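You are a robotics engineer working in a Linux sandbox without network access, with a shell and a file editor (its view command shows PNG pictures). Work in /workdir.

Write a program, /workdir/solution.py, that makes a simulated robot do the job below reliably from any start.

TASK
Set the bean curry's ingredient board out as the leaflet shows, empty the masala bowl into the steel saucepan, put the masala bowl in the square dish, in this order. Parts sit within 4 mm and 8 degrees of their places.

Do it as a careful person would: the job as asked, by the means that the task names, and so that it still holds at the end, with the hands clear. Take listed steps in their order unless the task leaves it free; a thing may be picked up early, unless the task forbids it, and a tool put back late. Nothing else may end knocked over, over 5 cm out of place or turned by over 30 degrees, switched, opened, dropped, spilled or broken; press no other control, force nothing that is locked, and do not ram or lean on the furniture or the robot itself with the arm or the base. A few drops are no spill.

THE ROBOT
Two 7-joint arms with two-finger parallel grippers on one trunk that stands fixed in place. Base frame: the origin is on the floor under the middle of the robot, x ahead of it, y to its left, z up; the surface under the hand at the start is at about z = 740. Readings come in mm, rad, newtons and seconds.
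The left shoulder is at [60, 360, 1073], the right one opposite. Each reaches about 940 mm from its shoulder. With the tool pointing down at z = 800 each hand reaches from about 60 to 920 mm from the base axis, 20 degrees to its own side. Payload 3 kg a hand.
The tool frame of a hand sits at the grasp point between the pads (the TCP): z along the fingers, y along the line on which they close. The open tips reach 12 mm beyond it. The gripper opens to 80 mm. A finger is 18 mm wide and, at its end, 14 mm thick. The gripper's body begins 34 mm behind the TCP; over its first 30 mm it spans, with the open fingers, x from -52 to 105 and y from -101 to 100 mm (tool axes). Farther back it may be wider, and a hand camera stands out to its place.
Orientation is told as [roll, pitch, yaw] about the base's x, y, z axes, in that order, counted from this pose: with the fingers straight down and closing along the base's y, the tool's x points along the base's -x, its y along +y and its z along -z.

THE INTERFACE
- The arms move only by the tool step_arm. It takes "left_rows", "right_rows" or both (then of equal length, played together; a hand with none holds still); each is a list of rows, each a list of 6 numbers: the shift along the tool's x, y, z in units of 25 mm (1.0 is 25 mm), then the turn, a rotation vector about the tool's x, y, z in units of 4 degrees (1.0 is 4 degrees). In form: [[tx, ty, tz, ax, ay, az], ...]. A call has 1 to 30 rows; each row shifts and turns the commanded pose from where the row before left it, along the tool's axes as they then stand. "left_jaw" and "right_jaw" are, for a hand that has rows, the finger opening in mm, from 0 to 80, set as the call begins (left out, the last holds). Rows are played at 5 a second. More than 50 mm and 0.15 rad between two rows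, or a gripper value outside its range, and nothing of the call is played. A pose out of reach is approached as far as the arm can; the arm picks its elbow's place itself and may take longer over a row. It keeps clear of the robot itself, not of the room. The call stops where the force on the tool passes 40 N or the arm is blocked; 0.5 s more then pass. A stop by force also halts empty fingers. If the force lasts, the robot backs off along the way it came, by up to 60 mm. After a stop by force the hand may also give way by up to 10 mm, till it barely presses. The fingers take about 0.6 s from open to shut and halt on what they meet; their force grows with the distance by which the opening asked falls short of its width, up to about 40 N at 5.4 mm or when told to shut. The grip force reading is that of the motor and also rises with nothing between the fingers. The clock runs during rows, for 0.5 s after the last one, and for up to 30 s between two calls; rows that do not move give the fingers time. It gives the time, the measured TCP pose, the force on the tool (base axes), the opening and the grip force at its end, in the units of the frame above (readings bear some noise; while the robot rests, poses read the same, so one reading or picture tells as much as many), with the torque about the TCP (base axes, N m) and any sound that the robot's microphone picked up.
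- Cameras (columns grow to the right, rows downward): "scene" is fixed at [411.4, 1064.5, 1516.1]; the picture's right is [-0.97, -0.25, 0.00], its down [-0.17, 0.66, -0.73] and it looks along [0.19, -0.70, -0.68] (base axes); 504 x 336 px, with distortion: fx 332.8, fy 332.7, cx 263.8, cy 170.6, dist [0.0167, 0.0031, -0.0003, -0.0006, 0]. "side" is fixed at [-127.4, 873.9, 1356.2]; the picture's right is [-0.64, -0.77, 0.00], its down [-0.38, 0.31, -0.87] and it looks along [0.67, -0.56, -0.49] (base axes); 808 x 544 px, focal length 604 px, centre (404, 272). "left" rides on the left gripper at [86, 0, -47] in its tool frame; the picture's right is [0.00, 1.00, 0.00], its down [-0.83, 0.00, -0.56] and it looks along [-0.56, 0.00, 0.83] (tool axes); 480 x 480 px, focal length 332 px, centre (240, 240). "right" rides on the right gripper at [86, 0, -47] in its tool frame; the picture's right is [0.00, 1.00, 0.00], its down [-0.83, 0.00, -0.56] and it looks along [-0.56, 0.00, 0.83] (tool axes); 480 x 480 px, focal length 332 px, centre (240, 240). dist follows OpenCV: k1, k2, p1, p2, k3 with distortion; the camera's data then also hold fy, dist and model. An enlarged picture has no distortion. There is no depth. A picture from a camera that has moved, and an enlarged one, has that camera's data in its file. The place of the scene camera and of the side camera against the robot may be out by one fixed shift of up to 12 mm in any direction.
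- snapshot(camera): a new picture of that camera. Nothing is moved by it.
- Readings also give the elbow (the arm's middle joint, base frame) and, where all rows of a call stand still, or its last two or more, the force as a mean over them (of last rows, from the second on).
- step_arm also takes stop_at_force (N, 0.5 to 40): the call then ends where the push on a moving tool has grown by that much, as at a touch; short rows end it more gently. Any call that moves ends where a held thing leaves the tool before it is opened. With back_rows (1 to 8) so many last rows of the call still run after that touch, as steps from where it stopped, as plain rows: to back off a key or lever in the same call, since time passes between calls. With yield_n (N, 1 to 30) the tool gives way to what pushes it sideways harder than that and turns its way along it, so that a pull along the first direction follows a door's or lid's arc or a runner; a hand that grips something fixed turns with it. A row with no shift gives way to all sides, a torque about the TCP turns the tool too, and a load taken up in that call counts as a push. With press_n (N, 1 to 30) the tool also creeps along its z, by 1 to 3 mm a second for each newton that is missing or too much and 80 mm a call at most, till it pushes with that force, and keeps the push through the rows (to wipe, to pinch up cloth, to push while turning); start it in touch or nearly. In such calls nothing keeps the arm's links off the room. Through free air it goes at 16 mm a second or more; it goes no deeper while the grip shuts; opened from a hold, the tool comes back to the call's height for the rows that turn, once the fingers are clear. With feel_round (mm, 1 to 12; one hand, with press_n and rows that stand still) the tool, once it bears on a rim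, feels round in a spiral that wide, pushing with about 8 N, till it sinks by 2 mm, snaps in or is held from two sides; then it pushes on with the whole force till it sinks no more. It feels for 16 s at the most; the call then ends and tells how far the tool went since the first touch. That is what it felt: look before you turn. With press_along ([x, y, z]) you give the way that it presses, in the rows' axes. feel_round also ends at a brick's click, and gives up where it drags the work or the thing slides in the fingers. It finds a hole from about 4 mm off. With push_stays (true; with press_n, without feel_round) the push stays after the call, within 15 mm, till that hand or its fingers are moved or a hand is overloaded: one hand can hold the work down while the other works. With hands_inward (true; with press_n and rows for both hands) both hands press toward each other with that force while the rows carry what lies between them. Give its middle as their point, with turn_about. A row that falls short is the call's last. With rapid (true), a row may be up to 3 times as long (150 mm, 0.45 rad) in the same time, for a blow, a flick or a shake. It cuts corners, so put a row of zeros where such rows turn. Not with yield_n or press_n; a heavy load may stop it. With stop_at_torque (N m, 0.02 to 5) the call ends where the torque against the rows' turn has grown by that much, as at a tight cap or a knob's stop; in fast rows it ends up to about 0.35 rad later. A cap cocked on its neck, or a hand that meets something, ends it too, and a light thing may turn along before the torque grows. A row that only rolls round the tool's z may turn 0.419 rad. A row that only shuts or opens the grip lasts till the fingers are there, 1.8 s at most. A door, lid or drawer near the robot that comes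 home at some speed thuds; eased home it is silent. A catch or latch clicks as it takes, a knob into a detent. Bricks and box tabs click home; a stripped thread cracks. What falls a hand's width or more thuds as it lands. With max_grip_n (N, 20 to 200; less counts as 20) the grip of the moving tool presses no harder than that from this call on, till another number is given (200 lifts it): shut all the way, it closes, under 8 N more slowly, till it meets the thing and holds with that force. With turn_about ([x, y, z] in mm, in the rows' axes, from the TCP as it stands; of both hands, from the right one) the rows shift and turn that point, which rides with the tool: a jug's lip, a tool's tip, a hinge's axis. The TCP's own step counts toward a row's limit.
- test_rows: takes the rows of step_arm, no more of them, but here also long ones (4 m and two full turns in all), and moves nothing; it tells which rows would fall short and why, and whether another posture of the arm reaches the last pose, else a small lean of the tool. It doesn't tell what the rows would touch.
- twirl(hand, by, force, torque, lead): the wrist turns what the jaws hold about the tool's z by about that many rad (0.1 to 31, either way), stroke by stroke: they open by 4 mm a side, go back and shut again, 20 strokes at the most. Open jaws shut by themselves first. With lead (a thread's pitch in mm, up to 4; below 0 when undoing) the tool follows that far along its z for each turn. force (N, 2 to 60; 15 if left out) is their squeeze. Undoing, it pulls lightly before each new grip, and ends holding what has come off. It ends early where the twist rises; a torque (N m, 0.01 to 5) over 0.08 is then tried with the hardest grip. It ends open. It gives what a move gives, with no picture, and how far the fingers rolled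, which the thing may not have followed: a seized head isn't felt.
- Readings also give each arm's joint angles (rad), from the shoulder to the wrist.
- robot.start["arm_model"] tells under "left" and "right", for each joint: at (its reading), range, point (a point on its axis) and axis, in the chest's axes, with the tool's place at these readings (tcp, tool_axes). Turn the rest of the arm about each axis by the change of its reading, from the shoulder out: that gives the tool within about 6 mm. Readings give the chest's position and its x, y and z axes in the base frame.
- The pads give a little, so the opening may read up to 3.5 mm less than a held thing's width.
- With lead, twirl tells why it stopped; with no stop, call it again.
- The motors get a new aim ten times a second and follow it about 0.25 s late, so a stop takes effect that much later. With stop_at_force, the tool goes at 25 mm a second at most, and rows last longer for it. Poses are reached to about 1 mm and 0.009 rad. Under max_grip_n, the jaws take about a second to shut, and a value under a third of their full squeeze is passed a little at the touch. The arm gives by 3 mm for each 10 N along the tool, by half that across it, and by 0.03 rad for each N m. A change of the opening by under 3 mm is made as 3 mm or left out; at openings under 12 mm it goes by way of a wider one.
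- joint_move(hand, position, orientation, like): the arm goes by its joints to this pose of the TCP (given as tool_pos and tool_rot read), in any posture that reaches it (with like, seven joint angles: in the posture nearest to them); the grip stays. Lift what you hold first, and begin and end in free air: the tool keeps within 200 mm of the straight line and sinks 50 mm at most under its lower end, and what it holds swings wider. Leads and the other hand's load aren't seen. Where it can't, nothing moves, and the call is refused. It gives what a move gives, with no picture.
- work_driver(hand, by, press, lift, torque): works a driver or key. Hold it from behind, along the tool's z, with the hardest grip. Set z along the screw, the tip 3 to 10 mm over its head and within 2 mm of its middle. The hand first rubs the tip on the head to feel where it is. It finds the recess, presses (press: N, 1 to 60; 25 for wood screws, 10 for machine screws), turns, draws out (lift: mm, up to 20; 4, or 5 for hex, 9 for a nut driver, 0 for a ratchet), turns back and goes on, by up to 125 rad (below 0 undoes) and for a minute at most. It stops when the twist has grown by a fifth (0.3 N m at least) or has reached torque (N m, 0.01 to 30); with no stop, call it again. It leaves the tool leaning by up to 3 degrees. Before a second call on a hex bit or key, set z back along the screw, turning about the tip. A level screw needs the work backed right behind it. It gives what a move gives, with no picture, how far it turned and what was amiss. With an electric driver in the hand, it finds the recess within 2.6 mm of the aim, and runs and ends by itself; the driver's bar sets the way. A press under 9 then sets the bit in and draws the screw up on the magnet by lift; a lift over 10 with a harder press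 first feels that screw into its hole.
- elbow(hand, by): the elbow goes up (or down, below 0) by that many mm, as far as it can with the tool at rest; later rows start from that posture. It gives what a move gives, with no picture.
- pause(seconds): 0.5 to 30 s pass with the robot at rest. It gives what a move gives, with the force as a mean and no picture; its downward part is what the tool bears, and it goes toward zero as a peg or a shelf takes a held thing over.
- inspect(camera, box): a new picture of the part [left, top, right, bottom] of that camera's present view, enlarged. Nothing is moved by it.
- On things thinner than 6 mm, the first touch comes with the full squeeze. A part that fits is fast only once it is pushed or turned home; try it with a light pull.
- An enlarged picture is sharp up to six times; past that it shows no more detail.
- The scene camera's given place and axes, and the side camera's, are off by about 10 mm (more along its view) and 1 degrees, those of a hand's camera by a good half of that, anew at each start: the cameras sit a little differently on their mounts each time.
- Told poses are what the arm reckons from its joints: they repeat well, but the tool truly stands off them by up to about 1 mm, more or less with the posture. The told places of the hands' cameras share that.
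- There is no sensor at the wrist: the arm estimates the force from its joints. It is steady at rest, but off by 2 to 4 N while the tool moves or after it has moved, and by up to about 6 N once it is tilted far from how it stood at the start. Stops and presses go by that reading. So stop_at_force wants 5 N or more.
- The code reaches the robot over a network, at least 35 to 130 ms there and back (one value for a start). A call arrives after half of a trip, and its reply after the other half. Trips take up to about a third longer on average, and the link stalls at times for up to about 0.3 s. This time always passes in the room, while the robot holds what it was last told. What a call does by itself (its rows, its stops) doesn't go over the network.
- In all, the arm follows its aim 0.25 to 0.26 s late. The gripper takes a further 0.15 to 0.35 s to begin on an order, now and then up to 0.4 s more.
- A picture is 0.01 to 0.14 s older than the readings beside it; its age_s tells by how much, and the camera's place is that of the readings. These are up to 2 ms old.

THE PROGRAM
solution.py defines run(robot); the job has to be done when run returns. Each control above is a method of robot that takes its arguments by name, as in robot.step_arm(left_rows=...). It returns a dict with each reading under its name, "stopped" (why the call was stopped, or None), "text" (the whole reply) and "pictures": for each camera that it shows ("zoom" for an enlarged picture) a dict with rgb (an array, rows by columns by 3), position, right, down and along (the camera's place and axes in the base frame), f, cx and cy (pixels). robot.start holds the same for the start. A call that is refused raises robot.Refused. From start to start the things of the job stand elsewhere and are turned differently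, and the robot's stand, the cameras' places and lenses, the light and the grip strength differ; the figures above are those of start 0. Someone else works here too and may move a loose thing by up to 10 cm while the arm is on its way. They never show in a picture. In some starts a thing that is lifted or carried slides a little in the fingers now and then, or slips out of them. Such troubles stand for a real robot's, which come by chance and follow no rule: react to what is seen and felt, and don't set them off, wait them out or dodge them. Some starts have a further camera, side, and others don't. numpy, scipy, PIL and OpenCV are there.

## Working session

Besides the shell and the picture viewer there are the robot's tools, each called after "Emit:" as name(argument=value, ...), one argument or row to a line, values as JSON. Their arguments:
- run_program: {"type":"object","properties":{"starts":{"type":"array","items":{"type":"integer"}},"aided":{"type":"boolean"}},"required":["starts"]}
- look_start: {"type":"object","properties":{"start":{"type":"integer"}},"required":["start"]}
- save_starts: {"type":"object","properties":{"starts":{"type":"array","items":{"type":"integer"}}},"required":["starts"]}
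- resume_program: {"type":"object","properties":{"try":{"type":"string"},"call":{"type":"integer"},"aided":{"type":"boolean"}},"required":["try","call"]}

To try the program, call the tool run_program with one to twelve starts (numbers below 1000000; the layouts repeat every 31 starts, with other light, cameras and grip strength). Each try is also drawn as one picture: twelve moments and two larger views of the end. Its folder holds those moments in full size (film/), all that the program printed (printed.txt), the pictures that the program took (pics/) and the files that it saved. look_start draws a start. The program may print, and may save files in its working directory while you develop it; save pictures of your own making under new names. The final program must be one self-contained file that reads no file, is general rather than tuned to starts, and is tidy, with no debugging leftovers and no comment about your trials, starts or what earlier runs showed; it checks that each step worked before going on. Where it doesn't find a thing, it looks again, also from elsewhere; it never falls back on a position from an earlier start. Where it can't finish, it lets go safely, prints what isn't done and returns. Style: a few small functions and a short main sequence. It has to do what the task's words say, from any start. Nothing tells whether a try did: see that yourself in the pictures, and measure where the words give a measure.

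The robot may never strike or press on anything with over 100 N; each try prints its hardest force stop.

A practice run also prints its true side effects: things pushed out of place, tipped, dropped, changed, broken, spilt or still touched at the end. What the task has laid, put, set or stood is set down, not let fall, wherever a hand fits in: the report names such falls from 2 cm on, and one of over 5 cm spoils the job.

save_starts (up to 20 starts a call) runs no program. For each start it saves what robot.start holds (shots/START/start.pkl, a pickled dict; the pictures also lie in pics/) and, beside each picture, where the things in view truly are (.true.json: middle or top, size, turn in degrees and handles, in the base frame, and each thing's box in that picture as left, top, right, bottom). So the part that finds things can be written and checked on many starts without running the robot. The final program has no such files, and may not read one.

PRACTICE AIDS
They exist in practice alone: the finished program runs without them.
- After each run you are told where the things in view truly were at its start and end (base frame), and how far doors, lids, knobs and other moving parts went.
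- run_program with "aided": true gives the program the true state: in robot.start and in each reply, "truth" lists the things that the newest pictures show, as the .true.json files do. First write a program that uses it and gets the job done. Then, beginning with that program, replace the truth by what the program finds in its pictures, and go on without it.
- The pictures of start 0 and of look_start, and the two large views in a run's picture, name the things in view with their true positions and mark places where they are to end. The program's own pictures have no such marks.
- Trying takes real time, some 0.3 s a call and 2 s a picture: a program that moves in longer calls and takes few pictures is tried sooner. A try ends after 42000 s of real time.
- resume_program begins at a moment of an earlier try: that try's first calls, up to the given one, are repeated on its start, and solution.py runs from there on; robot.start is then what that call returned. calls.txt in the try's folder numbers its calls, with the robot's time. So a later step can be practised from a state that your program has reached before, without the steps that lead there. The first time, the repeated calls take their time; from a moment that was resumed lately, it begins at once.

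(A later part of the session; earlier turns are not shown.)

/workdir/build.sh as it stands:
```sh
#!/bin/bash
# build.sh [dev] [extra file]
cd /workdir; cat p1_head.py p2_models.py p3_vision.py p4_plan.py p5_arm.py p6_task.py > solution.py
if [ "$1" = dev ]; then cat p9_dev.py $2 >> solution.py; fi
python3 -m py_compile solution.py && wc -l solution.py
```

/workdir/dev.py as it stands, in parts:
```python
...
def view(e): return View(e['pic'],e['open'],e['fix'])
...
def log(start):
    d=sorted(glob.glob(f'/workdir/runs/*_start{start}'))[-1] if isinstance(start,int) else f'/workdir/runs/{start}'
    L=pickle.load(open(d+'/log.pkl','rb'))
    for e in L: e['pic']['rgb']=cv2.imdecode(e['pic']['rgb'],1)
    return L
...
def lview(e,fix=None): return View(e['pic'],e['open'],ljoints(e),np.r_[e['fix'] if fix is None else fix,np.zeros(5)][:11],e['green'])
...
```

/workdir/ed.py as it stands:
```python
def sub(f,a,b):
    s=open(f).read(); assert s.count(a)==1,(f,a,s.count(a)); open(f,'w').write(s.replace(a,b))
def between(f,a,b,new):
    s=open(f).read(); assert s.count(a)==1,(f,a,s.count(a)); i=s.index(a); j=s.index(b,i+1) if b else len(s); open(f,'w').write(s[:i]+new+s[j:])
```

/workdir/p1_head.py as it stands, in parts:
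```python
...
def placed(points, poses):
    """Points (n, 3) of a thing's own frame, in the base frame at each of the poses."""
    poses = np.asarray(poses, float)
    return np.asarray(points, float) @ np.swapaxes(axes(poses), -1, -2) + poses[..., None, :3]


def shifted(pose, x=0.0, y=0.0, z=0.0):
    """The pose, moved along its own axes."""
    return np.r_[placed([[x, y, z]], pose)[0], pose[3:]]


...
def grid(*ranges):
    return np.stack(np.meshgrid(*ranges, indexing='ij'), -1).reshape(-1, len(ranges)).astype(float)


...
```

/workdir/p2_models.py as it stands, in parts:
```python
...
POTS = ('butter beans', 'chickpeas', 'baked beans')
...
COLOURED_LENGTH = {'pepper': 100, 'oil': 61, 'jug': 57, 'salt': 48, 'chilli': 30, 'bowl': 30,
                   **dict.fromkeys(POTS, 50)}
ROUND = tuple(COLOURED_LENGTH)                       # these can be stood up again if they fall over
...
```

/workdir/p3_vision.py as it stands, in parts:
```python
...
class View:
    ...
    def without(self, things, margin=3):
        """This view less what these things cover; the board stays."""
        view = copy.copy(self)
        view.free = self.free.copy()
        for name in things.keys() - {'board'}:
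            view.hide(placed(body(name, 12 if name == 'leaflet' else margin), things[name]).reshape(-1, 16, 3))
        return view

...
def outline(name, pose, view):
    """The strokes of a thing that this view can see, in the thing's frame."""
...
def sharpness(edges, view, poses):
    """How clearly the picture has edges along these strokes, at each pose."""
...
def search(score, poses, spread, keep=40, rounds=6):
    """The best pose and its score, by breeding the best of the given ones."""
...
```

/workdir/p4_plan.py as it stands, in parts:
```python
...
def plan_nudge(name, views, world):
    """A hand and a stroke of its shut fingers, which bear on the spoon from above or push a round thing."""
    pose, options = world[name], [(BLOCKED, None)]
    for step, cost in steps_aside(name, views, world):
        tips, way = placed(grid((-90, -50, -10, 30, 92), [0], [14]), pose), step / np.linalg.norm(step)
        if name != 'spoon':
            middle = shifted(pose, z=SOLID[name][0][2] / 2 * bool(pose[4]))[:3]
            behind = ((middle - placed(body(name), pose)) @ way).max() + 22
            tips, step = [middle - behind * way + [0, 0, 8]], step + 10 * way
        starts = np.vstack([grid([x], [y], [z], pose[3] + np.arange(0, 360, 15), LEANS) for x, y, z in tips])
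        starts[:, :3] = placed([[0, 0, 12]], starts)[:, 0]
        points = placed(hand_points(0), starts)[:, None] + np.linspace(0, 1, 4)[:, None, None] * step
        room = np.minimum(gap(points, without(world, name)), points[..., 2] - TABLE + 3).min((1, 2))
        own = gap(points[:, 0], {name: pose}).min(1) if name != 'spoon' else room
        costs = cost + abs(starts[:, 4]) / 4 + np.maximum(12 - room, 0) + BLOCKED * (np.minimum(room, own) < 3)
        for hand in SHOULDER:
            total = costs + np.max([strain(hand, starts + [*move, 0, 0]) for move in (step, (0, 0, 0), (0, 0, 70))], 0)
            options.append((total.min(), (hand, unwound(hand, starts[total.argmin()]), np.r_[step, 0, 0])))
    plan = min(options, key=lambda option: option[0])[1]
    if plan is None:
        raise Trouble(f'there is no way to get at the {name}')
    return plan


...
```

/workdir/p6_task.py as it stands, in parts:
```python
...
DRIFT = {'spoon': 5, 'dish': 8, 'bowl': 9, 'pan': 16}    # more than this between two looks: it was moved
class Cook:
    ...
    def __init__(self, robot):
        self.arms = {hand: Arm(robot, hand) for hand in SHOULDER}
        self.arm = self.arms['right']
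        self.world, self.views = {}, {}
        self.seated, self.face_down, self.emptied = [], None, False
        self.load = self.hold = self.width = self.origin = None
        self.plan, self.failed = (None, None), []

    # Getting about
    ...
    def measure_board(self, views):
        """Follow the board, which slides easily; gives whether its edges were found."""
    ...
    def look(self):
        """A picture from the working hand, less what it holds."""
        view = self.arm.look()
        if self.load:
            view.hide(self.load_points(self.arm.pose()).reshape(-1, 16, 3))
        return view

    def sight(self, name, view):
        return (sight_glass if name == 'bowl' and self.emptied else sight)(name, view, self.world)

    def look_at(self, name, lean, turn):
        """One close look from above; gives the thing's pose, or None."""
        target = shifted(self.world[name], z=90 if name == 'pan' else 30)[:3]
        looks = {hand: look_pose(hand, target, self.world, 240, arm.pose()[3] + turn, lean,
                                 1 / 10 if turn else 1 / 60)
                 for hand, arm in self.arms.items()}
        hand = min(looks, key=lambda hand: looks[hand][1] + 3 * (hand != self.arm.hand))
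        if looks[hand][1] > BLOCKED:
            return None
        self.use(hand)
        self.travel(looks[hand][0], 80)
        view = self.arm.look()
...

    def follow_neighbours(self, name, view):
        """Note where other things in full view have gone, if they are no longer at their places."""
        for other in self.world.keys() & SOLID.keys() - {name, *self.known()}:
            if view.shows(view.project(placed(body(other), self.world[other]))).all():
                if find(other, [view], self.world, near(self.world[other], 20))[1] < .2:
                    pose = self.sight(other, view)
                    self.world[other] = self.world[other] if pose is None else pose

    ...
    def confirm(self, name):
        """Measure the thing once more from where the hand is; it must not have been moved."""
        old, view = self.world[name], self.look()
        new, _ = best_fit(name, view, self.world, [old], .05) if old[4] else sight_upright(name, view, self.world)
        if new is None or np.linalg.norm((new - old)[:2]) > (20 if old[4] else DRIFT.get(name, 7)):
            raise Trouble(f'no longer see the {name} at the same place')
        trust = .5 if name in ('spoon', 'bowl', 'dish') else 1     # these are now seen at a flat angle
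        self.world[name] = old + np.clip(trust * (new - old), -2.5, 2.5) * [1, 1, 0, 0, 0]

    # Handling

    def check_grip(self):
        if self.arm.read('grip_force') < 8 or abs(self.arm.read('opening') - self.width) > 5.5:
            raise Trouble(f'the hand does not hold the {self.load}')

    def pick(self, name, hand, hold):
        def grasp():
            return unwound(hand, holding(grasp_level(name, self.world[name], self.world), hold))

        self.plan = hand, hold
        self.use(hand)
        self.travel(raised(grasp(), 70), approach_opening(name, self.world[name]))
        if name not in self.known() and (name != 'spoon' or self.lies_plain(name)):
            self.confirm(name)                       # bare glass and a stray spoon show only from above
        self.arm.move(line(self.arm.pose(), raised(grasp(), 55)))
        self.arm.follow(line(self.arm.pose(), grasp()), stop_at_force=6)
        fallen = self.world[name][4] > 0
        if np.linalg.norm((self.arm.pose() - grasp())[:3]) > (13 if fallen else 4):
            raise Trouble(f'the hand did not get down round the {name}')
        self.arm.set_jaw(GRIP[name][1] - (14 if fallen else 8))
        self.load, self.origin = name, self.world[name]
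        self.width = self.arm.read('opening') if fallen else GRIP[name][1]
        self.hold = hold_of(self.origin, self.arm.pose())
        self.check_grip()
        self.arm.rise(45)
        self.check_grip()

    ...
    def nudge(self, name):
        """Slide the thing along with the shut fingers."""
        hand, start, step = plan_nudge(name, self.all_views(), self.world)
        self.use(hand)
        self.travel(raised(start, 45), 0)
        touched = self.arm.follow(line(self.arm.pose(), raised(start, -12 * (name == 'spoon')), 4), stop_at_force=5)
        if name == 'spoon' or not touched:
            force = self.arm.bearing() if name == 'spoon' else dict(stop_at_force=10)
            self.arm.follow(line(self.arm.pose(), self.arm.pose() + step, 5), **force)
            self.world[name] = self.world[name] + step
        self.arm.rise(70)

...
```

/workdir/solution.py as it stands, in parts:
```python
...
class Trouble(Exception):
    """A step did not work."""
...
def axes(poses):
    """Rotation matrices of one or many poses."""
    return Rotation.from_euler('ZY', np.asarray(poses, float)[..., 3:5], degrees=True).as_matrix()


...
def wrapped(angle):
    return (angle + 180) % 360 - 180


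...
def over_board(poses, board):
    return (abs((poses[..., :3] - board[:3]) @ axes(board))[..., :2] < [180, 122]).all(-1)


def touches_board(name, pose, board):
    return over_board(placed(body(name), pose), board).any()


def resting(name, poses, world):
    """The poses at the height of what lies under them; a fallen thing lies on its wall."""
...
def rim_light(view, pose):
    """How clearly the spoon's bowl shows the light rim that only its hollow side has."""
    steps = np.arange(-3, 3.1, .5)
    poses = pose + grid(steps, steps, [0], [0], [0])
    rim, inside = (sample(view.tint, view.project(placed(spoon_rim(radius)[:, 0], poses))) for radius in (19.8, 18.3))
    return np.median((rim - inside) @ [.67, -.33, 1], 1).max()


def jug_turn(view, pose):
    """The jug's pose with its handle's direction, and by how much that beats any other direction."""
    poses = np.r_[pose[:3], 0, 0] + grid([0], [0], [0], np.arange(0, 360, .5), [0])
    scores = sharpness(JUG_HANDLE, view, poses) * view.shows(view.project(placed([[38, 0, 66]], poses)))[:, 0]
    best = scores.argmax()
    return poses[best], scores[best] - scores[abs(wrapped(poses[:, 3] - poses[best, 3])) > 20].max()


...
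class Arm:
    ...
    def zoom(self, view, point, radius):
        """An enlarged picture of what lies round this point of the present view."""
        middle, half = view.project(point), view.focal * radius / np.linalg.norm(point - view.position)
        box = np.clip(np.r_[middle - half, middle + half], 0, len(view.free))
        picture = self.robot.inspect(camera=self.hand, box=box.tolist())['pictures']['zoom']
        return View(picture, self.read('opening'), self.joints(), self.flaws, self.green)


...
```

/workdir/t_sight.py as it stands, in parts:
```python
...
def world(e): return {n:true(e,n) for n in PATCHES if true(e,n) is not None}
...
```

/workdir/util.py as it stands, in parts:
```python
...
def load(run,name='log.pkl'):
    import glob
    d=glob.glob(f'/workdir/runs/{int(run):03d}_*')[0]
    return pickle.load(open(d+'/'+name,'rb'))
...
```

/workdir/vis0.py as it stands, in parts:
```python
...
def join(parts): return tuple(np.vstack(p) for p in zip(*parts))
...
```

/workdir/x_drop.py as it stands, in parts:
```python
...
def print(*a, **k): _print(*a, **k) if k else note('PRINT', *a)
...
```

```bash
cd /workdir && cat mkdrop.py t_drop.py; cat ed.py; cat ev.sh
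```

```text
import sys,re,os
from dev import *
C=pickle.load(open('drop_cases.pkl','rb')) if os.path.exists('drop_cases.pkl') else {}
for d in sorted(glob.glob(f'runs/{sys.argv[1]}_start*')):
    run=d.split('/')[1]; L=pickle.load(open(d+'/log.pkl','rb'))
    for l in open(d+'/notes.txt'):
        m=re.match(r'([\d.]+) GAVE UP (\D+?) (\[|None)',l)
        if m:
            t=float(m.group(1)); E=[e for e in L if e['t']<=t]
            fix={e['hand']:e['fix'] for e in L}
            C[run,m.group(2)]=dict(last=E[-3:],survey=L[:8],fix=fix,world0=L[22]['world'])
pickle.dump(C,open('drop_cases.pkl','wb')); print(list(C))
from dev import *
import sys
C=pickle.load(open('drop_cases.pkl','rb'))
def views_of(c):
    V=[]
    for e in c['survey']:
        e=dict(e,pic=dict(e['pic'],rgb=cv2.imdecode(e['pic']['rgb'],1))); v=lview(e,c['fix'][e['hand']])
        v.tint*=v.without({n:c['world0'][n] for n in PLACES},12).free; V.append(v)
    return V
CASES={(r[-3:],n):(n,c['last'][-1]['world'],c) for (r,n),c in C.items()}
T={'board':(594,164,-91),'spoon':(521,453,10),'oil':(694,462,0),'salt':(490,475,0),'jug':(786,270,-135),'chickpeas':(672,557,0),'butter beans':(399,254,0),'baked beans':(795,452,0),'chilli':(555,566,0),'bowl':(502,-93,0),'pan':(680,-152,-19),'dish':(487,-261,0),'leaflet':(900,200,-90)}
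W={n:np.array([x,y,740,a,0.]) for n,(x,y,a) in T.items()}; W['pepper']=np.array([510,421,759.8,10,90.7])
CASES['250','pepper']=('pepper',W,C['045_start200','spoon'])
SKIP={('202','chilli'),('204','butter beans'),('204','chickpeas'),('206','butter beans'),('206','spoon')}
if __name__=='__main__':
  for k,(n,W,c) in CASES.items():
    if k in SKIP: continue
    p=W[n]; H=all_holds(n,p); f=lambda W: round(float(np.min([*pick_costs(n,p,H,W).values()])))
    free=f({n:p,'board':W['board']*[1,1,1,1,1]+[0,3000,0,0,0]})
    one={o:f(without(W,o)) for o in W if o not in(n,'board')}
    print(k,p.round(),'pick',f(W),'alone',free,'w/o board',f({**W,'board':W['board']+[0,3000,0,0,0]}),{o:v for o,v in one.items() if v<1000<=f(W)})
def sub(f,a,b):
    s=open(f).read(); assert s.count(a)==1,(f,a,s.count(a)); open(f,'w').write(s.replace(a,b))
def between(f,a,b,new):
    s=open(f).read(); assert s.count(a)==1,(f,a,s.count(a)); i=s.index(a); j=s.index(b,i+1) if b else len(s); open(f,'w').write(s[:i]+new+s[j:])
#!/bin/bash
# ev.sh RUN : troubles and worst end errors of each start
for d in /workdir/runs/$1_*; do echo "== ${d##*start}"; grep -E "^[0-9.]+ (follow|reaches)|FORCE|feel_round" $d/notes.txt | sed -E 's/ +/ /g; s/\[ /[/g; s/ \]/]/g; s/hand out of reach, approached as far as the arm can//; s/; the commanded pose is now the measured one//' | cut -c1-${2:-210} | head -5
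grep END $d/notes.txt | python3 -c "
import sys,re,numpy as np
for l in sys.stdin:
    v={n:eval(a) for n,a in re.findall(r'(\w+) ?(\[[^\]]*,[^\]]*\])',l)}; print('END',{n:a for n,a in v.items() if np.hypot(*a[:2])>2.2 or abs(a[3])>3 or a[4]>1.5}, l[l.index('bowl'):].strip())"; done
```

```bash
cd /workdir && cat > t_prop.py <<'E'
from dev import *
import sys,re,time
# all sightings of fallen things in the drop practice
cases=[]
for d in sorted(glob.glob('runs/04[56]_start*')):
    L=None
    for l in open(d+'/notes.txt'):
        m=re.match(r'[\d.]+ sight (\d+) (\D+?) (\[.*?\]|None) T (\[.*?\])',l)
        if not m: continue
        T=np.array(m.group(4).strip('[]').split(),float); n=m.group(2)
        if n in ROUND and 40<T[4]<120 and T[2]>700:
            L=L or pickle.load(open(d+'/log.pkl','rb'))
            e=L[int(m.group(1))]; r=None if m.group(3)=='None' else np.array(m.group(3).strip('[]').split(),float)
            cases.append((d[5:],int(m.group(1)),n,r,T,e))
pickle.dump(cases,open('fallen_cases.pkl','wb'))
H={'pepper':55,'oil':57,'jug':38,'salt':36,'chilli':15,**dict.fromkeys(POTS,25)}
for run,i,n,r,T,e in cases:
    print(run,i,n,T,None if r is None else ((shifted(r,z=H[n])-T)[:3].round(),r[3:].round()))
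E
python3 t_prop.py | sed 's/array//g; s/  */ /g' | cut -c1-130
```

```text
045_start200 50 salt [679. 67. 776. 119. 91.] (([-2., 0., -6.]), ([207., 90.]))
045_start200 51 salt [679. 67. 776. 119. 91.] (([ 0., 0., -6.]), ([210., 90.]))
045_start200 53 salt [681. 539. 759. -15. 91.] (([-2., 4., 0.]), ([75., 90.]))
045_start200 77 chickpeas [687. 422. 767. 176. 85.] (([ 2., 9., -0.]), ([354., 85.]))
045_start200 78 chickpeas [687. 422. 767. 176. 85.] (([-2., 2., -0.]), ([93., 85.]))
045_start200 87 chilli [579. 159. 783. -74. 82.] (([0., 1., 1.]), ([188., 83.]))
045_start200 88 chilli [579. 159. 783. -74. 82.] (([ 1., -2., 1.]), ([188., 83.]))
045_start200 97 baked beans [819. 89. 767. 80. 85.] (([-1., 3., -0.]), ([-6., 85.]))
045_start200 98 baked beans [819. 89. 767. 80. 85.] (([ 3., 17., -0.]), ([273., 85.]))
045_start200 99 baked beans [819. 89. 767. 80. 85.] (([ 0., 2., -0.]), ([-6., 85.]))
045_start200 101 baked beans [685. 403. 767. 175. 85.] (([-1., 3., -0.]), ([88., 85.]))
045_start202 22 pepper [633. 149. 776. -21. 85.] (([-0., -0., 1.]), ([96., 91.]))
045_start202 23 pepper [633. 149. 776. -21. 85.] (([-1., 2., 1.]), ([98., 91.]))
045_start202 48 jug [ 898.3 -123.2 761. -102. 87. ] (([ 1., -2., 5.]), ([-14., 88.]))
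045_start202 49 jug [ 898.3 -123.2 761. -102. 87. ] (([ 0., -2., 5.]), ([-13., 88.]))
045_start202 51 jug [ 893.8 -188.3 777. 49. 87. ] (([ 7., 8., -11.]), ([300., 88.]))
045_start202 52 jug [ 893.8 -188.3 777. 49. 87. ] (([ 6., 7., -11.]), ([299., 88.]))
045_start202 55 salt [722. 258. 772. -16. 65.] (([-0., 9., -8.]), ([86., 90.]))
045_start202 57 salt [777. 438. 759. -80. 91.] (([-1., 3., 0.]), ([190., 90.]))
045_start202 58 salt [777. 438. 759. -80. 91.] (([-1., 2., 0.]), ([190., 90.]))
045_start202 60 salt [777. 438. 759. -80. 91.] (([-1., 3., 0.]), ([189., 90.]))
045_start202 62 salt [777. 438. 759. -80. 91.] (([-2., 4., 0.]), ([189., 90.]))
045_start202 79 chickpeas [ 622. 591. 767. -174. 85.] None
045_start202 80 chickpeas [ 622. 591. 767. -174. 85.] (([ 3., 24., -0.]), ([-4., 85.]))
045_start202 81 chickpeas [ 622. 591. 767. -174. 85.] None
045_start202 90 chickpeas [ 622. 591. 767. -174. 85.] (([ 1., -0., -0.]), ([352., 85.]))
045_start202 92 chickpeas [ 622. 591. 767. -174. 85.] (([ 3., 5., -0.]), ([351., 85.]))
045_start202 94 chickpeas [ 622. 591. 767. -174. 85.] (([-2., 2., -0.]), ([84., 85.]))
045_start202 182 baked beans [698. 152. 792. 103. 42.] (([-4., -4., -9.]), ([0., 0.]))
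045_start202 183 baked beans [698. 152. 792. 103. 42.] (([-9., -4., -9.]), ([0., 0.]))
045_start202 185 baked beans [698. 152. 792. 103. 42.] (([-9., -5., -9.]), ([0., 0.]))
045_start204 22 pepper [675. 252. 770. -88. 79.] (([ 10., -3., -11.]), ([324., 91.]))
045_start204 23 pepper [675. 252. 770. -88. 79.] (([-0., -1., -6.]), ([148., 91.]))
045_start204 24 pepper [675. 252. 770. -88. 79.] (([-1., -2., -6.]), ([150., 91.]))
045_start204 26 pepper [766. 550. 760. 171. 91.] (([ 0., 1., -1.]), ([86., 91.]))
045_start204 44 jug [695.2 -2. 761. -91. 87. ] (([-1., -1., 5.]), ([-2., 88.]))
045_start204 45 jug [695.2 -2. 761. -91. 87. ] (([ 0., -2., 5.]), ([-3., 88.]))
045_start204 47 jug [720. 57. 761. 0. 87.] (([ 2., -0., 5.]), ([88., 88.]))
045_start204 58 salt [706. 224. 759. 87. 91.] (([-26., 2., 0.]), ([180., 90.]))
045_start204 59 salt [706. 224. 759. 87. 91.] (([ 1., -1., 0.]), ([-0., 90.]))
045_start204 149 baked beans [558. 107. 785. -88. 85.] (([ 0., -0., -0.]), ([319., 85.]))
045_start204 150 baked beans [558. 107. 785. -88. 85.] (([-2., 0., -0.]), ([320., 85.]))
045_start204 151 baked beans [558. 107. 785. -88. 85.] (([-2., 1., -0.]), ([321., 85.]))
045_start204 152 baked beans [558. 107. 785. -88. 85.] (([-2., 0., -0.]), ([320., 85.]))
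045_start206 22 pepper [748. 104. 760. 89. 91.] (([-0., 1., -1.]), ([-1., 91.]))
045_start206 23 pepper [748. 104. 760. 89. 91.] (([ 0., -0., -1.]), ([-2., 91.]))
045_start206 25 pepper [ 720. 116. 760. -175. 91.] (([-0., 1., -1.]), ([94., 91.]))
045_start206 27 pepper [ 720. 116. 760. -175. 91.] (([-0., 1., -1.]), ([94., 91.]))
045_start206 55 salt [723. 159. 759. 94. 91.] (([ 1., -2., 0.]), ([ 4., 90.]))
045_start206 56 salt [723. 159. 759. 94. 91.] (([0., 0., 0.]), ([ 6., 90.]))
045_start206 133 chickpeas [470. 234. 767. 47. 85.] (([-3., 7., -0.]), ([220., 85.]))
045_start206 134 chickpeas [470. 234. 767. 47. 85.] (([-1., 1., -0.]), ([132., 85.]))
045_start208 22 pepper [649. 131. 775. -43. 74.] (([ -3., 7., -11.]), ([128., 91.]))
045_start208 23 pepper [649. 131. 775. -43. 74.] (([ 2., -0., -11.]), ([308., 91.]))
045_start208 24 pepper [649. 131. 775. -43. 74.] (([ -7., 5., -11.]), ([108., 91.]))
045_start208 33 pepper [649. 131. 775. -43. 74.] (([ -8., 13., -11.]), ([124., 91.]))
045_start208 34 pepper [649. 131. 775. -43. 74.] (([ -7., 11., -11.]), ([126., 91.]))
045_start208 35 pepper [649. 131. 775. -43. 74.] (([ -7., 12., -11.]), ([125., 91.]))
045_start208 38 oil [536. 92. 778. 109. 90.] (([-1., -0., -0.]), ([199., 90.]))
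045_start208 39 oil [536. 92. 778. 109. 90.] (([-1., -1., -0.]), ([198., 90.]))
045_start208 75 salt [788. 140. 759. -65. 91.] (([-1., -3., 0.]), ([205., 90.]))
045_start208 76 salt [788. 140. 759. -65. 91.] (([-0., -1., 0.]), ([207., 90.]))
045_start208 78 salt [ 678. 334. 758. -179. 91.] (([-0., 1., 1.]), ([92., 90.]))
045_start208 87 butter beans [ 591. 160. 767. -128. 85.] (([16., 14., -0.]), ([56., 85.]))
045_start208 88 butter beans [ 591. 160. 767. -128. 85.] (([ 0., -0., -0.]), ([329., 85.]))
045_start208 89 butter beans [ 591. 160. 767. -128. 85.] (([-0., 1., -0.]), ([57., 85.]))
045_start208 90 butter beans [ 591. 160. 767. -128. 85.] (([ 1., 1., -0.]), ([59., 85.]))
045_start210 22 pepper [915. 331. 760. 167. 91.] (([-0., 1., -1.]), ([77., 91.]))
045_start210 23 pepper [915. 331. 760. 167. 91.] None
045_start210 24 pepper [915. 331. 760. 167. 91.] (([-1., 1., -1.]), ([77., 91.]))
045_start210 25 pepper [915. 331. 760. 167. 91.] (([-1., 0., -1.]), ([77., 91.]))
045_start210 26 pepper [915. 331. 760. 167. 91.] (([-1., 1., -1.]), ([76., 91.]))
045_start210 37 jug [854.8 113.7 774. 110. 88. ] (([-2., 3., -8.]), ([17., 88.]))
045_start210 38 jug [854.8 113.7 774. 110. 88. ] (([ 2., 14., -8.]), ([38., 88.]))
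045_start210 39 jug [854.8 113.7 774. 110. 88. ] (([-2., 3., -8.]), ([17., 88.]))
045_start210 40 jug [854.8 113.7 774. 110. 88. ] (([-2., 3., -8.]), ([17., 88.]))
045_start210 41 jug [854.8 113.7 774. 110. 88. ] (([-2., 4., -8.]), ([18., 88.]))
045_start210 66 chilli [693. 305. 766. 34. 82.] (([-2., -0., -0.]), ([296., 83.]))
045_start210 68 chilli [ 650. 431. 766. -144. 82.] (([ 0., -0., -0.]), ([118., 83.]))
045_start210 78 pepper [915. 331. 760. 167. 91.] None
046_start200 37 jug [831.8 70.9 761. 56. 87. ] (([ 1., -1., 5.]), ([328., 88.]))
046_start200 38 jug [831.8 70.9 761. 56. 87. ] (([2., 2., 5.]), ([328., 88.]))
046_start200 39 jug [831.8 70.9 761. 56. 87. ] (([-3., 33., 5.]), ([142., 88.]))
046_start200 40 jug [831.8 70.9 761. 56. 87. ] (([1., 4., 5.]), ([328., 88.]))
046_start200 41 jug [831.8 70.9 761. 56. 87. ] None
046_start200 44 jug [831.8 70.9 761. 56. 87. ] (([1., 4., 5.]), ([328., 88.]))
046_start200 46 jug [643. 575.4 761. 177. 87. ] (([-4., 2., 5.]), ([89., 88.]))
046_start204 22 pepper [ 685. 245. 760. -132. 91.] (([ 1., 0., -1.]), ([137., 91.]))
046_start204 23 pepper [ 685. 245. 760. -132. 91.] (([ 0., 1., -1.]), ([138., 91.]))
046_start204 25 pepper [760. 556. 760. 179. 91.] (([ 0., 0., -1.]), ([90., 91.]))
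046_start204 40 jug [658.1 -52.8 777. 26. 88. ] (([ 8., 4., -11.]), ([281., 88.]))
046_start204 41 jug [658.1 -52.8 777. 26. 88. ] (([ 8., 4., -11.]), ([281., 88.]))
046_start204 43 jug [723.6 -71. 761. -88. 87. ] (([-3., -0., 5.]), ([183., 88.]))
046_start204 44 jug [723.6 -71. 761. -88. 87. ] (([-2., -1., 5.]), ([184., 88.]))
046_start204 46 jug [723.4 -18. 761. -92. 87. ] (([-3., -1., 5.]), ([180., 88.]))
046_start204 48 jug [723.4 -18. 761. -92. 87. ] (([ 0., -2., 5.]), ([180., 88.]))
046_start206 22 pepper [842. 150. 760. 49. 91.] (([-1., -0., -1.]), ([323., 91.]))
046_start206 23 pepper [842. 150. 760. 49. 91.] (([-0., 0., -1.]), ([319., 91.]))
046_start206 25 pepper [598. 479. 760. 179. 91.] (([-0., -1., -1.]), ([89., 91.]))
046_start206 40 jug [775.6 -71. 761. -88. 87. ] (([ 0., -1., 5.]), ([ 0., 88.]))
046_start206 41 jug [775.6 -71. 761. -88. 87. ] (([ 0., -2., 5.]), ([-1., 88.]))
046_start206 43 jug [723.5 -63.9 761. 98. 87. ] (([-0., 1., 5.]), ([186., 88.]))
046_start208 22 pepper [658. 127. 775. -94. 81.] (([ 6., -4., -11.]), ([312., 91.]))
046_start208 23 pepper [658. 127. 775. -94. 81.] (([ -5., 7., -16.]), ([137., 91.]))
046_start208 24 pepper [658. 127. 775. -94. 81.] (([ -7., -2., -11.]), ([313., 91.]))
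046_start208 33 pepper [658. 127. 775. -94. 81.] (([ 16., -17., 20.]), ([0., 0.]))
046_start208 35 pepper [658. 127. 775. -94. 81.] (([ 20., -19., 20.]), ([0., 0.]))
046_start208 37 pepper [658. 127. 775. -94. 81.] (([ 18., -26., 20.]), ([0., 0.]))
046_start208 64 butter beans [ 531. 262. 767. -160. 85.] (([ 2., 7., -0.]), ([353., 85.]))
046_start208 65 butter beans [ 531. 262. 767. -160. 85.] None
046_start208 66 butter beans [ 531. 262. 767. -160. 85.] (([ 1., -0., -0.]), ([88., 85.]))
046_start210 22 pepper [659. 90. 777. 156. 90.] (([-2., -2., -7.]), ([245., 91.]))
046_start210 23 pepper [659. 90. 777. 156. 90.] (([ 2., -0., -7.]), ([245., 91.]))
046_start210 25 pepper [783. -96. 760. 83. 91.] (([-0., 1., -1.]), ([179., 91.]))
046_start210 27 pepper [782. -95. 760. 85. 91.] (([-1., 1., -1.]), ([180., 91.]))
046_start210 28 pepper [782. -95. 760. 85. 91.] (([-1., 1., -1.]), ([179., 91.]))
046_start210 43 jug [774.1 139.5 764. 8. 88. ] (([-0., -1., 2.]), ([99., 88.]))
046_start210 44 jug [774.1 139.5 764. 8. 88. ] (([-1., 1., 2.]), ([98., 88.]))
046_start210 45 jug [796.6 40.4 764. 19. 88. ] (([-1., 2., 2.]), ([108., 88.]))
046_start210 66 butter beans [555. 348. 767. -10. 85.] (([-13., 8., -0.]), ([351., 85.]))
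046_start210 67 butter beans [555. 348. 767. -10. 85.] (([-0., 0., -0.]), ([85., 85.]))
```

```bash
cd /workdir && cat > t_prop2.py <<'E'
from dev import *
import time
cases=pickle.load(open('fallen_cases.pkl','rb'))
H={'pepper':55,'oil':57,'jug':38,'salt':36,'chilli':15,**dict.fromkeys(POTS,25)}
def free_fit(name,view,pose):
    mid=COLOURED_LENGTH[name]/2
    m=shifted(pose,z=mid); ray=(view.position-m[:3])/(view.position-m[:3])[2]
    edges=outline(name,pose,view)
    st=np.arange(-7.5,7.6,1.5)
    P=m+grid(st,st,[0,6,12,18],[-8,-4,0,4,8],[-16,-8,0,8,16]); P[:,:2]+=(P[:,2:3]-m[2])*ray[:2]
    def foot(P): P=P.copy(); P[:,:3]=placed([[0,0,-mid]],P)[:,0]; return P
    p,s=search(lambda P: sharpness(edges,view,foot(P)),P,np.array([1,1,2,1.5,3]),20,5)
    return foot(p[None])[0],s
for run,i,n,r,T,e in cases:
    if n not in('pepper','salt','oil') or r is None or not r[4]: continue
    e=dict(e,pic=dict(e['pic'],rgb=cv2.imdecode(e['pic']['rgb'],1))); v=lview(e).without(without(e['world'],n))
    s0=sharpness(outline(n,r,v),v,r[None])[0]; out=[]
    t=time.time()
    for flip in (0,180):
        g=shifted(shifted(r,z=H[n]-3)+[0,0,0,flip,0],z=3-H[n]); p,s=free_fit(n,v,g)
        out.append(f'{s:.2f} {(shifted(p,z=H[n])-T)[:3].round()} {p[3:].round()}')
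    print(run[2:],i,n,T[2:],f'{s0:.2f}','|',' | '.join(out),round(time.time()-t,1))
E
python3 t_prop2.py | sed 's/array//g; s/  */ /g;s/_start/ /; s/\. / /g; s/\.\]/]/g' | cut -c1-130
```

```text
5 200 50 salt [776 119 91] 0.99 | 1.04 [-2 -0 -7] [209 93] | 0.84 [-2 3 -9] [389 93] 0.8
5 200 51 salt [776 119 91] 1.36 | 1.43 [ 1 0 -4] [211 95] | 0.75 [ 8 15 11] [395 112] 0.6
5 200 53 salt [759 -15 91] 1.27 | 1.27 [-2 4 -0] [75 90] | 0.65 [ 0 1 -4] [258 90] 0.6
5 202 22 pepper [776 -21 85] 0.98 | 1.02 [-0 0 1] [96 90] | 0.84 [ 2 -15 4] [277 84] 1.0
5 202 23 pepper [776 -21 85] 1.04 | 1.09 [-1 2 2] [97 85] | 0.75 [ 2 -9 21] [275 110] 0.8
5 202 55 salt [772 -16 65] 1.04 | 1.21 [ 1 10 -11] [84 82] | 1.43 [-1 3 -5] [266 72] 0.3
5 202 57 salt [759 -80 91] 1.30 | 1.36 [-1 0 -4] [189 92] | 0.72 [0 4 0] [370 90] 0.6
5 202 58 salt [759 -80 91] 1.21 | 1.30 [ 2 2 -4] [190 92] | 0.71 [12 6 -2] [369 106] 0.6
5 202 60 salt [759 -80 91] 1.28 | 1.31 [-1 0 -3] [188 89] | 0.76 [ 2 4 -6] [370 84] 0.6
5 202 62 salt [759 -80 91] 1.24 | 1.33 [-1 1 -2] [188 90] | 0.76 [ 1 3 -4] [370 85] 0.6
5 204 22 pepper [770 -88 79] 0.80 | 0.92 [ 10 -2 -12] [323 86] | 0.97 [ 2 2 -8] [509 75] 0.7
5 204 23 pepper [770 -88 79] 0.63 | 0.89 [-0 1 2] [147 78] | 0.69 [14 -9 -4] [327 99] 0.9
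5 204 24 pepper [770 -88 79] 0.75 | 0.87 [3 1 6] [148 82] | 0.65 [16 -8 3] [327 97] 0.9
5 204 26 pepper [760 171 91] 0.86 | 0.90 [-0 -0 -3] [86 93] | 0.77 [ -1 -10 -4] [266 70] 0.7
5 204 58 salt [759 87 91] 0.89 | 1.07 [-32 -4 16] [178 92] | 1.19 [-31 -2 23] [359 89] 0.6
5 204 59 salt [759 87 91] 1.00 | 1.05 [-2 -2 7] [ 1 94] | 0.71 [-5 1 3] [180 77] 0.6
5 206 22 pepper [760 89 91] 1.20 | 1.24 [-0 1 0] [-1 93] | 0.85 [-18 -0 7] [179 80] 0.9
5 206 23 pepper [760 89 91] 1.06 | 1.09 [ 0 -0 -1] [-2 89] | 0.82 [-18 2 5] [176 81] 0.8
5 206 25 pepper [ 760 -175 91] 0.96 | 1.03 [-1 1 1] [95 85] | 0.78 [ 1 -9 -3] [274 71] 0.6
5 206 27 pepper [ 760 -175 91] 0.93 | 1.01 [-1 1 1] [95 85] | 0.82 [ 0 -9 -2] [274 70] 0.6
5 206 55 salt [759 94 91] 0.92 | 1.08 [2 1 0] [ 7 82] | 0.81 [ 2 4 -5] [185 97] 0.5
5 206 56 salt [759 94 91] 0.92 | 1.04 [-3 -1 7] [ 6 95] | 0.71 [-5 2 1] [184 79] 0.5
5 208 22 pepper [775 -43 74] 0.82 | 0.92 [ -5 9 -10] [128 95] | 0.88 [-1 -2 7] [309 97] 0.5
5 208 23 pepper [775 -43 74] 0.83 | 1.19 [ 1 -2 1] [305 73] | 0.82 [ -8 13 -10] [486 98] 0.5
5 208 24 pepper [775 -43 74] 0.79 | 1.01 [ -3 7 -12] [114 92] | 0.95 [ 4 -1 8] [291 105] 0.6
5 208 33 pepper [775 -43 74] 0.64 | 0.80 [-6 15 15] [121 69] | 0.96 [1 1 2] [304 70] 0.5
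5 208 34 pepper [775 -43 74] 0.62 | 0.75 [-9 16 -9] [124 99] | 0.93 [ 2 -3 -15] [301 110] 0.5
5 208 35 pepper [775 -43 74] 0.64 | 0.77 [-6 15 12] [122 73] | 0.91 [ 2 -1 -1] [300 112] 0.5
5 208 38 oil [778 109 90] 0.79 | 0.87 [2 0 4] [198 90] | 0.51 [ 1 0 -9] [380 98] 0.8
5 208 39 oil [778 109 90] 0.74 | 0.77 [-1 -2 -3] [198 91] | 0.47 [12 3 11] [379 100] 0.6
5 208 75 salt [759 -65 91] 1.16 | 1.24 [ 0 -0 -4] [208 90] | 0.78 [-4 -5 16] [386 106] 0.5
5 208 76 salt [759 -65 91] 1.19 | 1.28 [ 2 -2 -4] [207 90] | 0.71 [-4 5 9] [379 106] 0.5
5 208 78 salt [ 758 -179 91] 1.33 | 1.38 [-0 1 -2] [93 91] | 0.71 [ 2 -2 -2] [272 87] 0.5
5 210 22 pepper [760 167 91] 1.04 | 1.07 [ 0 1 -2] [76 92] | 0.69 [ 6 -4 -6] [248 110] 0.5
5 210 24 pepper [760 167 91] 0.69 | 0.84 [-0 4 -2] [ 79 110] | 0.71 [ -3 -10 -5] [258 75] 0.6
5 210 25 pepper [760 167 91] 0.70 | 0.85 [0 3 2] [ 78 110] | 0.70 [ -3 -12 4] [259 71] 0.6
5 210 26 pepper [760 167 91] 0.71 | 0.84 [-0 3 -0] [ 78 108] | 0.68 [ -3 -13 5] [259 72] 0.6
6 204 22 pepper [ 760 -132 91] 0.81 | 0.92 [-1 -0 2] [141 84] | 0.78 [ 13 -11 0] [319 89] 0.6
6 204 23 pepper [ 760 -132 91] 0.88 | 0.99 [0 1 3] [137 86] | 0.76 [10 -7 13] [316 100] 0.7
6 204 25 pepper [760 179 91] 0.86 | 0.94 [ 0 -1 -6] [90 91] | 0.75 [ 1 -10 -3] [269 71] 0.6
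6 206 22 pepper [760 49 91] 0.81 | 0.93 [-1 -1 1] [327 97] | 0.68 [-2 3 -4] [498 97] 0.7
6 206 23 pepper [760 49 91] 1.38 | 1.60 [ 2 -0 -2] [320 88] | 0.89 [-15 13 5] [501 91] 0.5
6 206 25 pepper [760 179 91] 1.03 | 1.10 [-1 1 5] [89 89] | 0.84 [ -1 -17 0] [269 89] 0.7
6 208 22 pepper [775 -94 81] 0.62 | 0.95 [-2 -1 3] [315 83] | 0.77 [ -4 4 -14] [498 85] 0.5
6 208 23 pepper [775 -94 81] 0.90 | 1.00 [-6 5 -1] [140 71] | 0.99 [ -1 2 -16] [316 69] 0.4
6 208 24 pepper [775 -94 81] 0.71 | 0.92 [ 1 -2 2] [315 81] | 0.85 [-9 8 -3] [483 72] 0.5
6 210 22 pepper [777 156 90] 0.96 | 1.11 [-2 -2 -2] [245 95] | 0.71 [ 5 12 -1] [425 82] 0.8
6 210 23 pepper [777 156 90] 0.88 | 0.93 [ 2 -0 -4] [246 91] | 0.89 [ 1 17 12] [432 77] 0.7
6 210 25 pepper [760 83 91] 1.02 | 1.06 [-0 1 -1] [179 89] | 0.76 [10 1 -1] [358 68] 0.7
6 210 27 pepper [760 85 91] 1.10 | 1.13 [-1 1 0] [180 90] | 0.76 [10 -1 19] [362 108] 0.7
6 210 28 pepper [760 85 91] 0.98 | 1.03 [-3 1 -3] [180 97] | 0.82 [ 9 1 -2] [360 73] 0.9
```

```bash
cd /workdir && cat > e46.py <<'E'
from ed import *
f='p6_task.py'
between(f,"        view = self.arm.look()\n        pose = self.sight(name, view)\n        if pose is not None and name == 'jug'","    def follow_neighbours",'''        view = self.arm.look()
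        pose = self.sight(name, view)
        self.follow_neighbours(name, view)
        if pose is None:
            return None
        astride = name == 'spoon' and touches_board(name, pose, self.world['board'])
        sure = np.linalg.norm(shifted(pose, z=30)[:2] - target[:2]) < (80 if astride else 30)
        if name == 'jug' and not pose[4]:
            pose, margin = jug_turn(self.arm.zoom(view, shifted(pose, z=60)[:3], 65), pose)
            sure &= margin > .25 or abs(wrapped(pose[3] - self.world[name][3])) < 4
        if name == 'spoon' and not astride:
            rim = rim_light(self.arm.zoom(view, shifted(pose, 91, z=10)[:3], 45), pose)
            self.face_down = name if rim < .03 else None
        self.world[name] = pose
        if over_board(pose, self.world['board']):
            self.measure_board([view])
        return pose if sure else None

''')
between(f,"        if new is None or np.linalg.norm((new - old)[:2]) > (20","    # Handling",'''        if new is not None and np.linalg.norm((new - old)[:2]) < (20 if old[4] else DRIFT.get(name, 7)):
            trust = .5 if name in ('spoon', 'bowl', 'dish') else 1     # these are now seen at a flat angle
            self.world[name] = old + np.clip(trust * (new - old), -2.5, 2.5) * [1, 1, 0, 0, 0]
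        elif np.linalg.norm((old - self.doubted)[:2]) > 4:             # else a second look from above has settled it
            self.doubted = old
            raise Trouble(f'no longer see the {name} at the same place')

''')
sub(f,"        self.plan, self.failed = (None, None), []\n","        self.plan, self.failed, self.doubted = (None, None), [], np.zeros(5)\n")
sub(f,"        self.hold = hold\n\n    def lies_plain","        self.hold, self.face_down = hold, None\n\n    def lies_plain")
sub(f,"            self.world[name] = self.world[name] + step\n","            self.world[name] = resting(name, self.world[name] + step, self.world)\n")
f='p4_plan.py'
sub(f,"""        tips, way = placed(grid((-90, -50, -10, 30, 92), [0], [14]), pose), step / np.linalg.norm(step)
        if name != 'spoon':
""","""        way = step / np.linalg.norm(step)
        if name == 'spoon':                          # its handle would roll under a stroke to the side
            tips = placed(grid((-90, -50, -10, 30, 92) if abs(way @ axes(pose)[:, 0]) > .99 else [92], [0], [14]), pose)
        else:
""")
E
python3 e46.py && ./build.sh && awk 'length>120' solution.py; cat t_drop2.py; python3 t_drop2.py 2>&1 | cut -c1-200
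```

```text
1554 solution.py
from t_drop import *
import time
for k,(n,W,c) in CASES.items():
    if k in SKIP: continue
    t=time.time()
    try: h,s,st=plan_nudge(n,views_of(c),W); r=(h,s.round(),st[:2].round())
    except Trouble as e: r=e
    print(k,W[n].round(),r,round(time.time()-t,1))
('200', 'spoon') [620. 328. 740. 358.   0.] ('left', array([712., 325., 766.,  58.,   0.]), array([-9., 18.])) 4.1
('202', 'jug') [ 882. -148.  765.  300.   88.] there is no way to get at the jug 1.1
('202', 'baked beans') [689. 147. 758.   0.   0.] there is no way to get at the baked beans 0.4
('204', 'baked beans') [536. 124. 783. 321.  85.] there is no way to get at the baked beans 2.5
('204', 'spoon') [375. 118. 740. 266.   0.] ('left', array([368.,  26., 766.,  -4.,   0.]), array([ -11., -140.])) 1.2
('208', 'pepper') [674.  97. 764. 126.  91.] ('left', array([ 610.,  115.,  784., -159.,    0.]), array([89., 64.])) 1.4
('208', 'butter beans') [577. 140. 765.  57.  85.] there is no way to get at the butter beans 1.1
('208', 'spoon') [499. 146. 740. 218.   0.] there is no way to get at the spoon 1.1
('210', 'pepper') [901. 278. 760.  77.  91.] there is no way to get at the pepper 1.3
('210', 'jug') [817. 106. 765.  17.  88.] there is no way to get at the jug 1.7
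('210', 'spoon') [641. 303. 740.   1.   0.] ('left', array([733., 305., 766.,  16.,   0.]), array([-2., 70.])) 3.8
('250', 'pepper') [510. 421. 760.  10.  91.] ('left', array([568., 388., 779.,  10.,   0.]), array([-5., 30.])) 0.8
```

```bash
cd /workdir && sed -i "s/^DROP = .*; DONE = set(); XS = 0/DROP = set(PLACES); DONE = set(); XS = 1/" x_drop.py && grep -n '^DROP' x_drop.py && ./build.sh dev x_drop.py
```

```text
4:DROP = set(PLACES); DONE = set(); XS = 1
1645 solution.py
```

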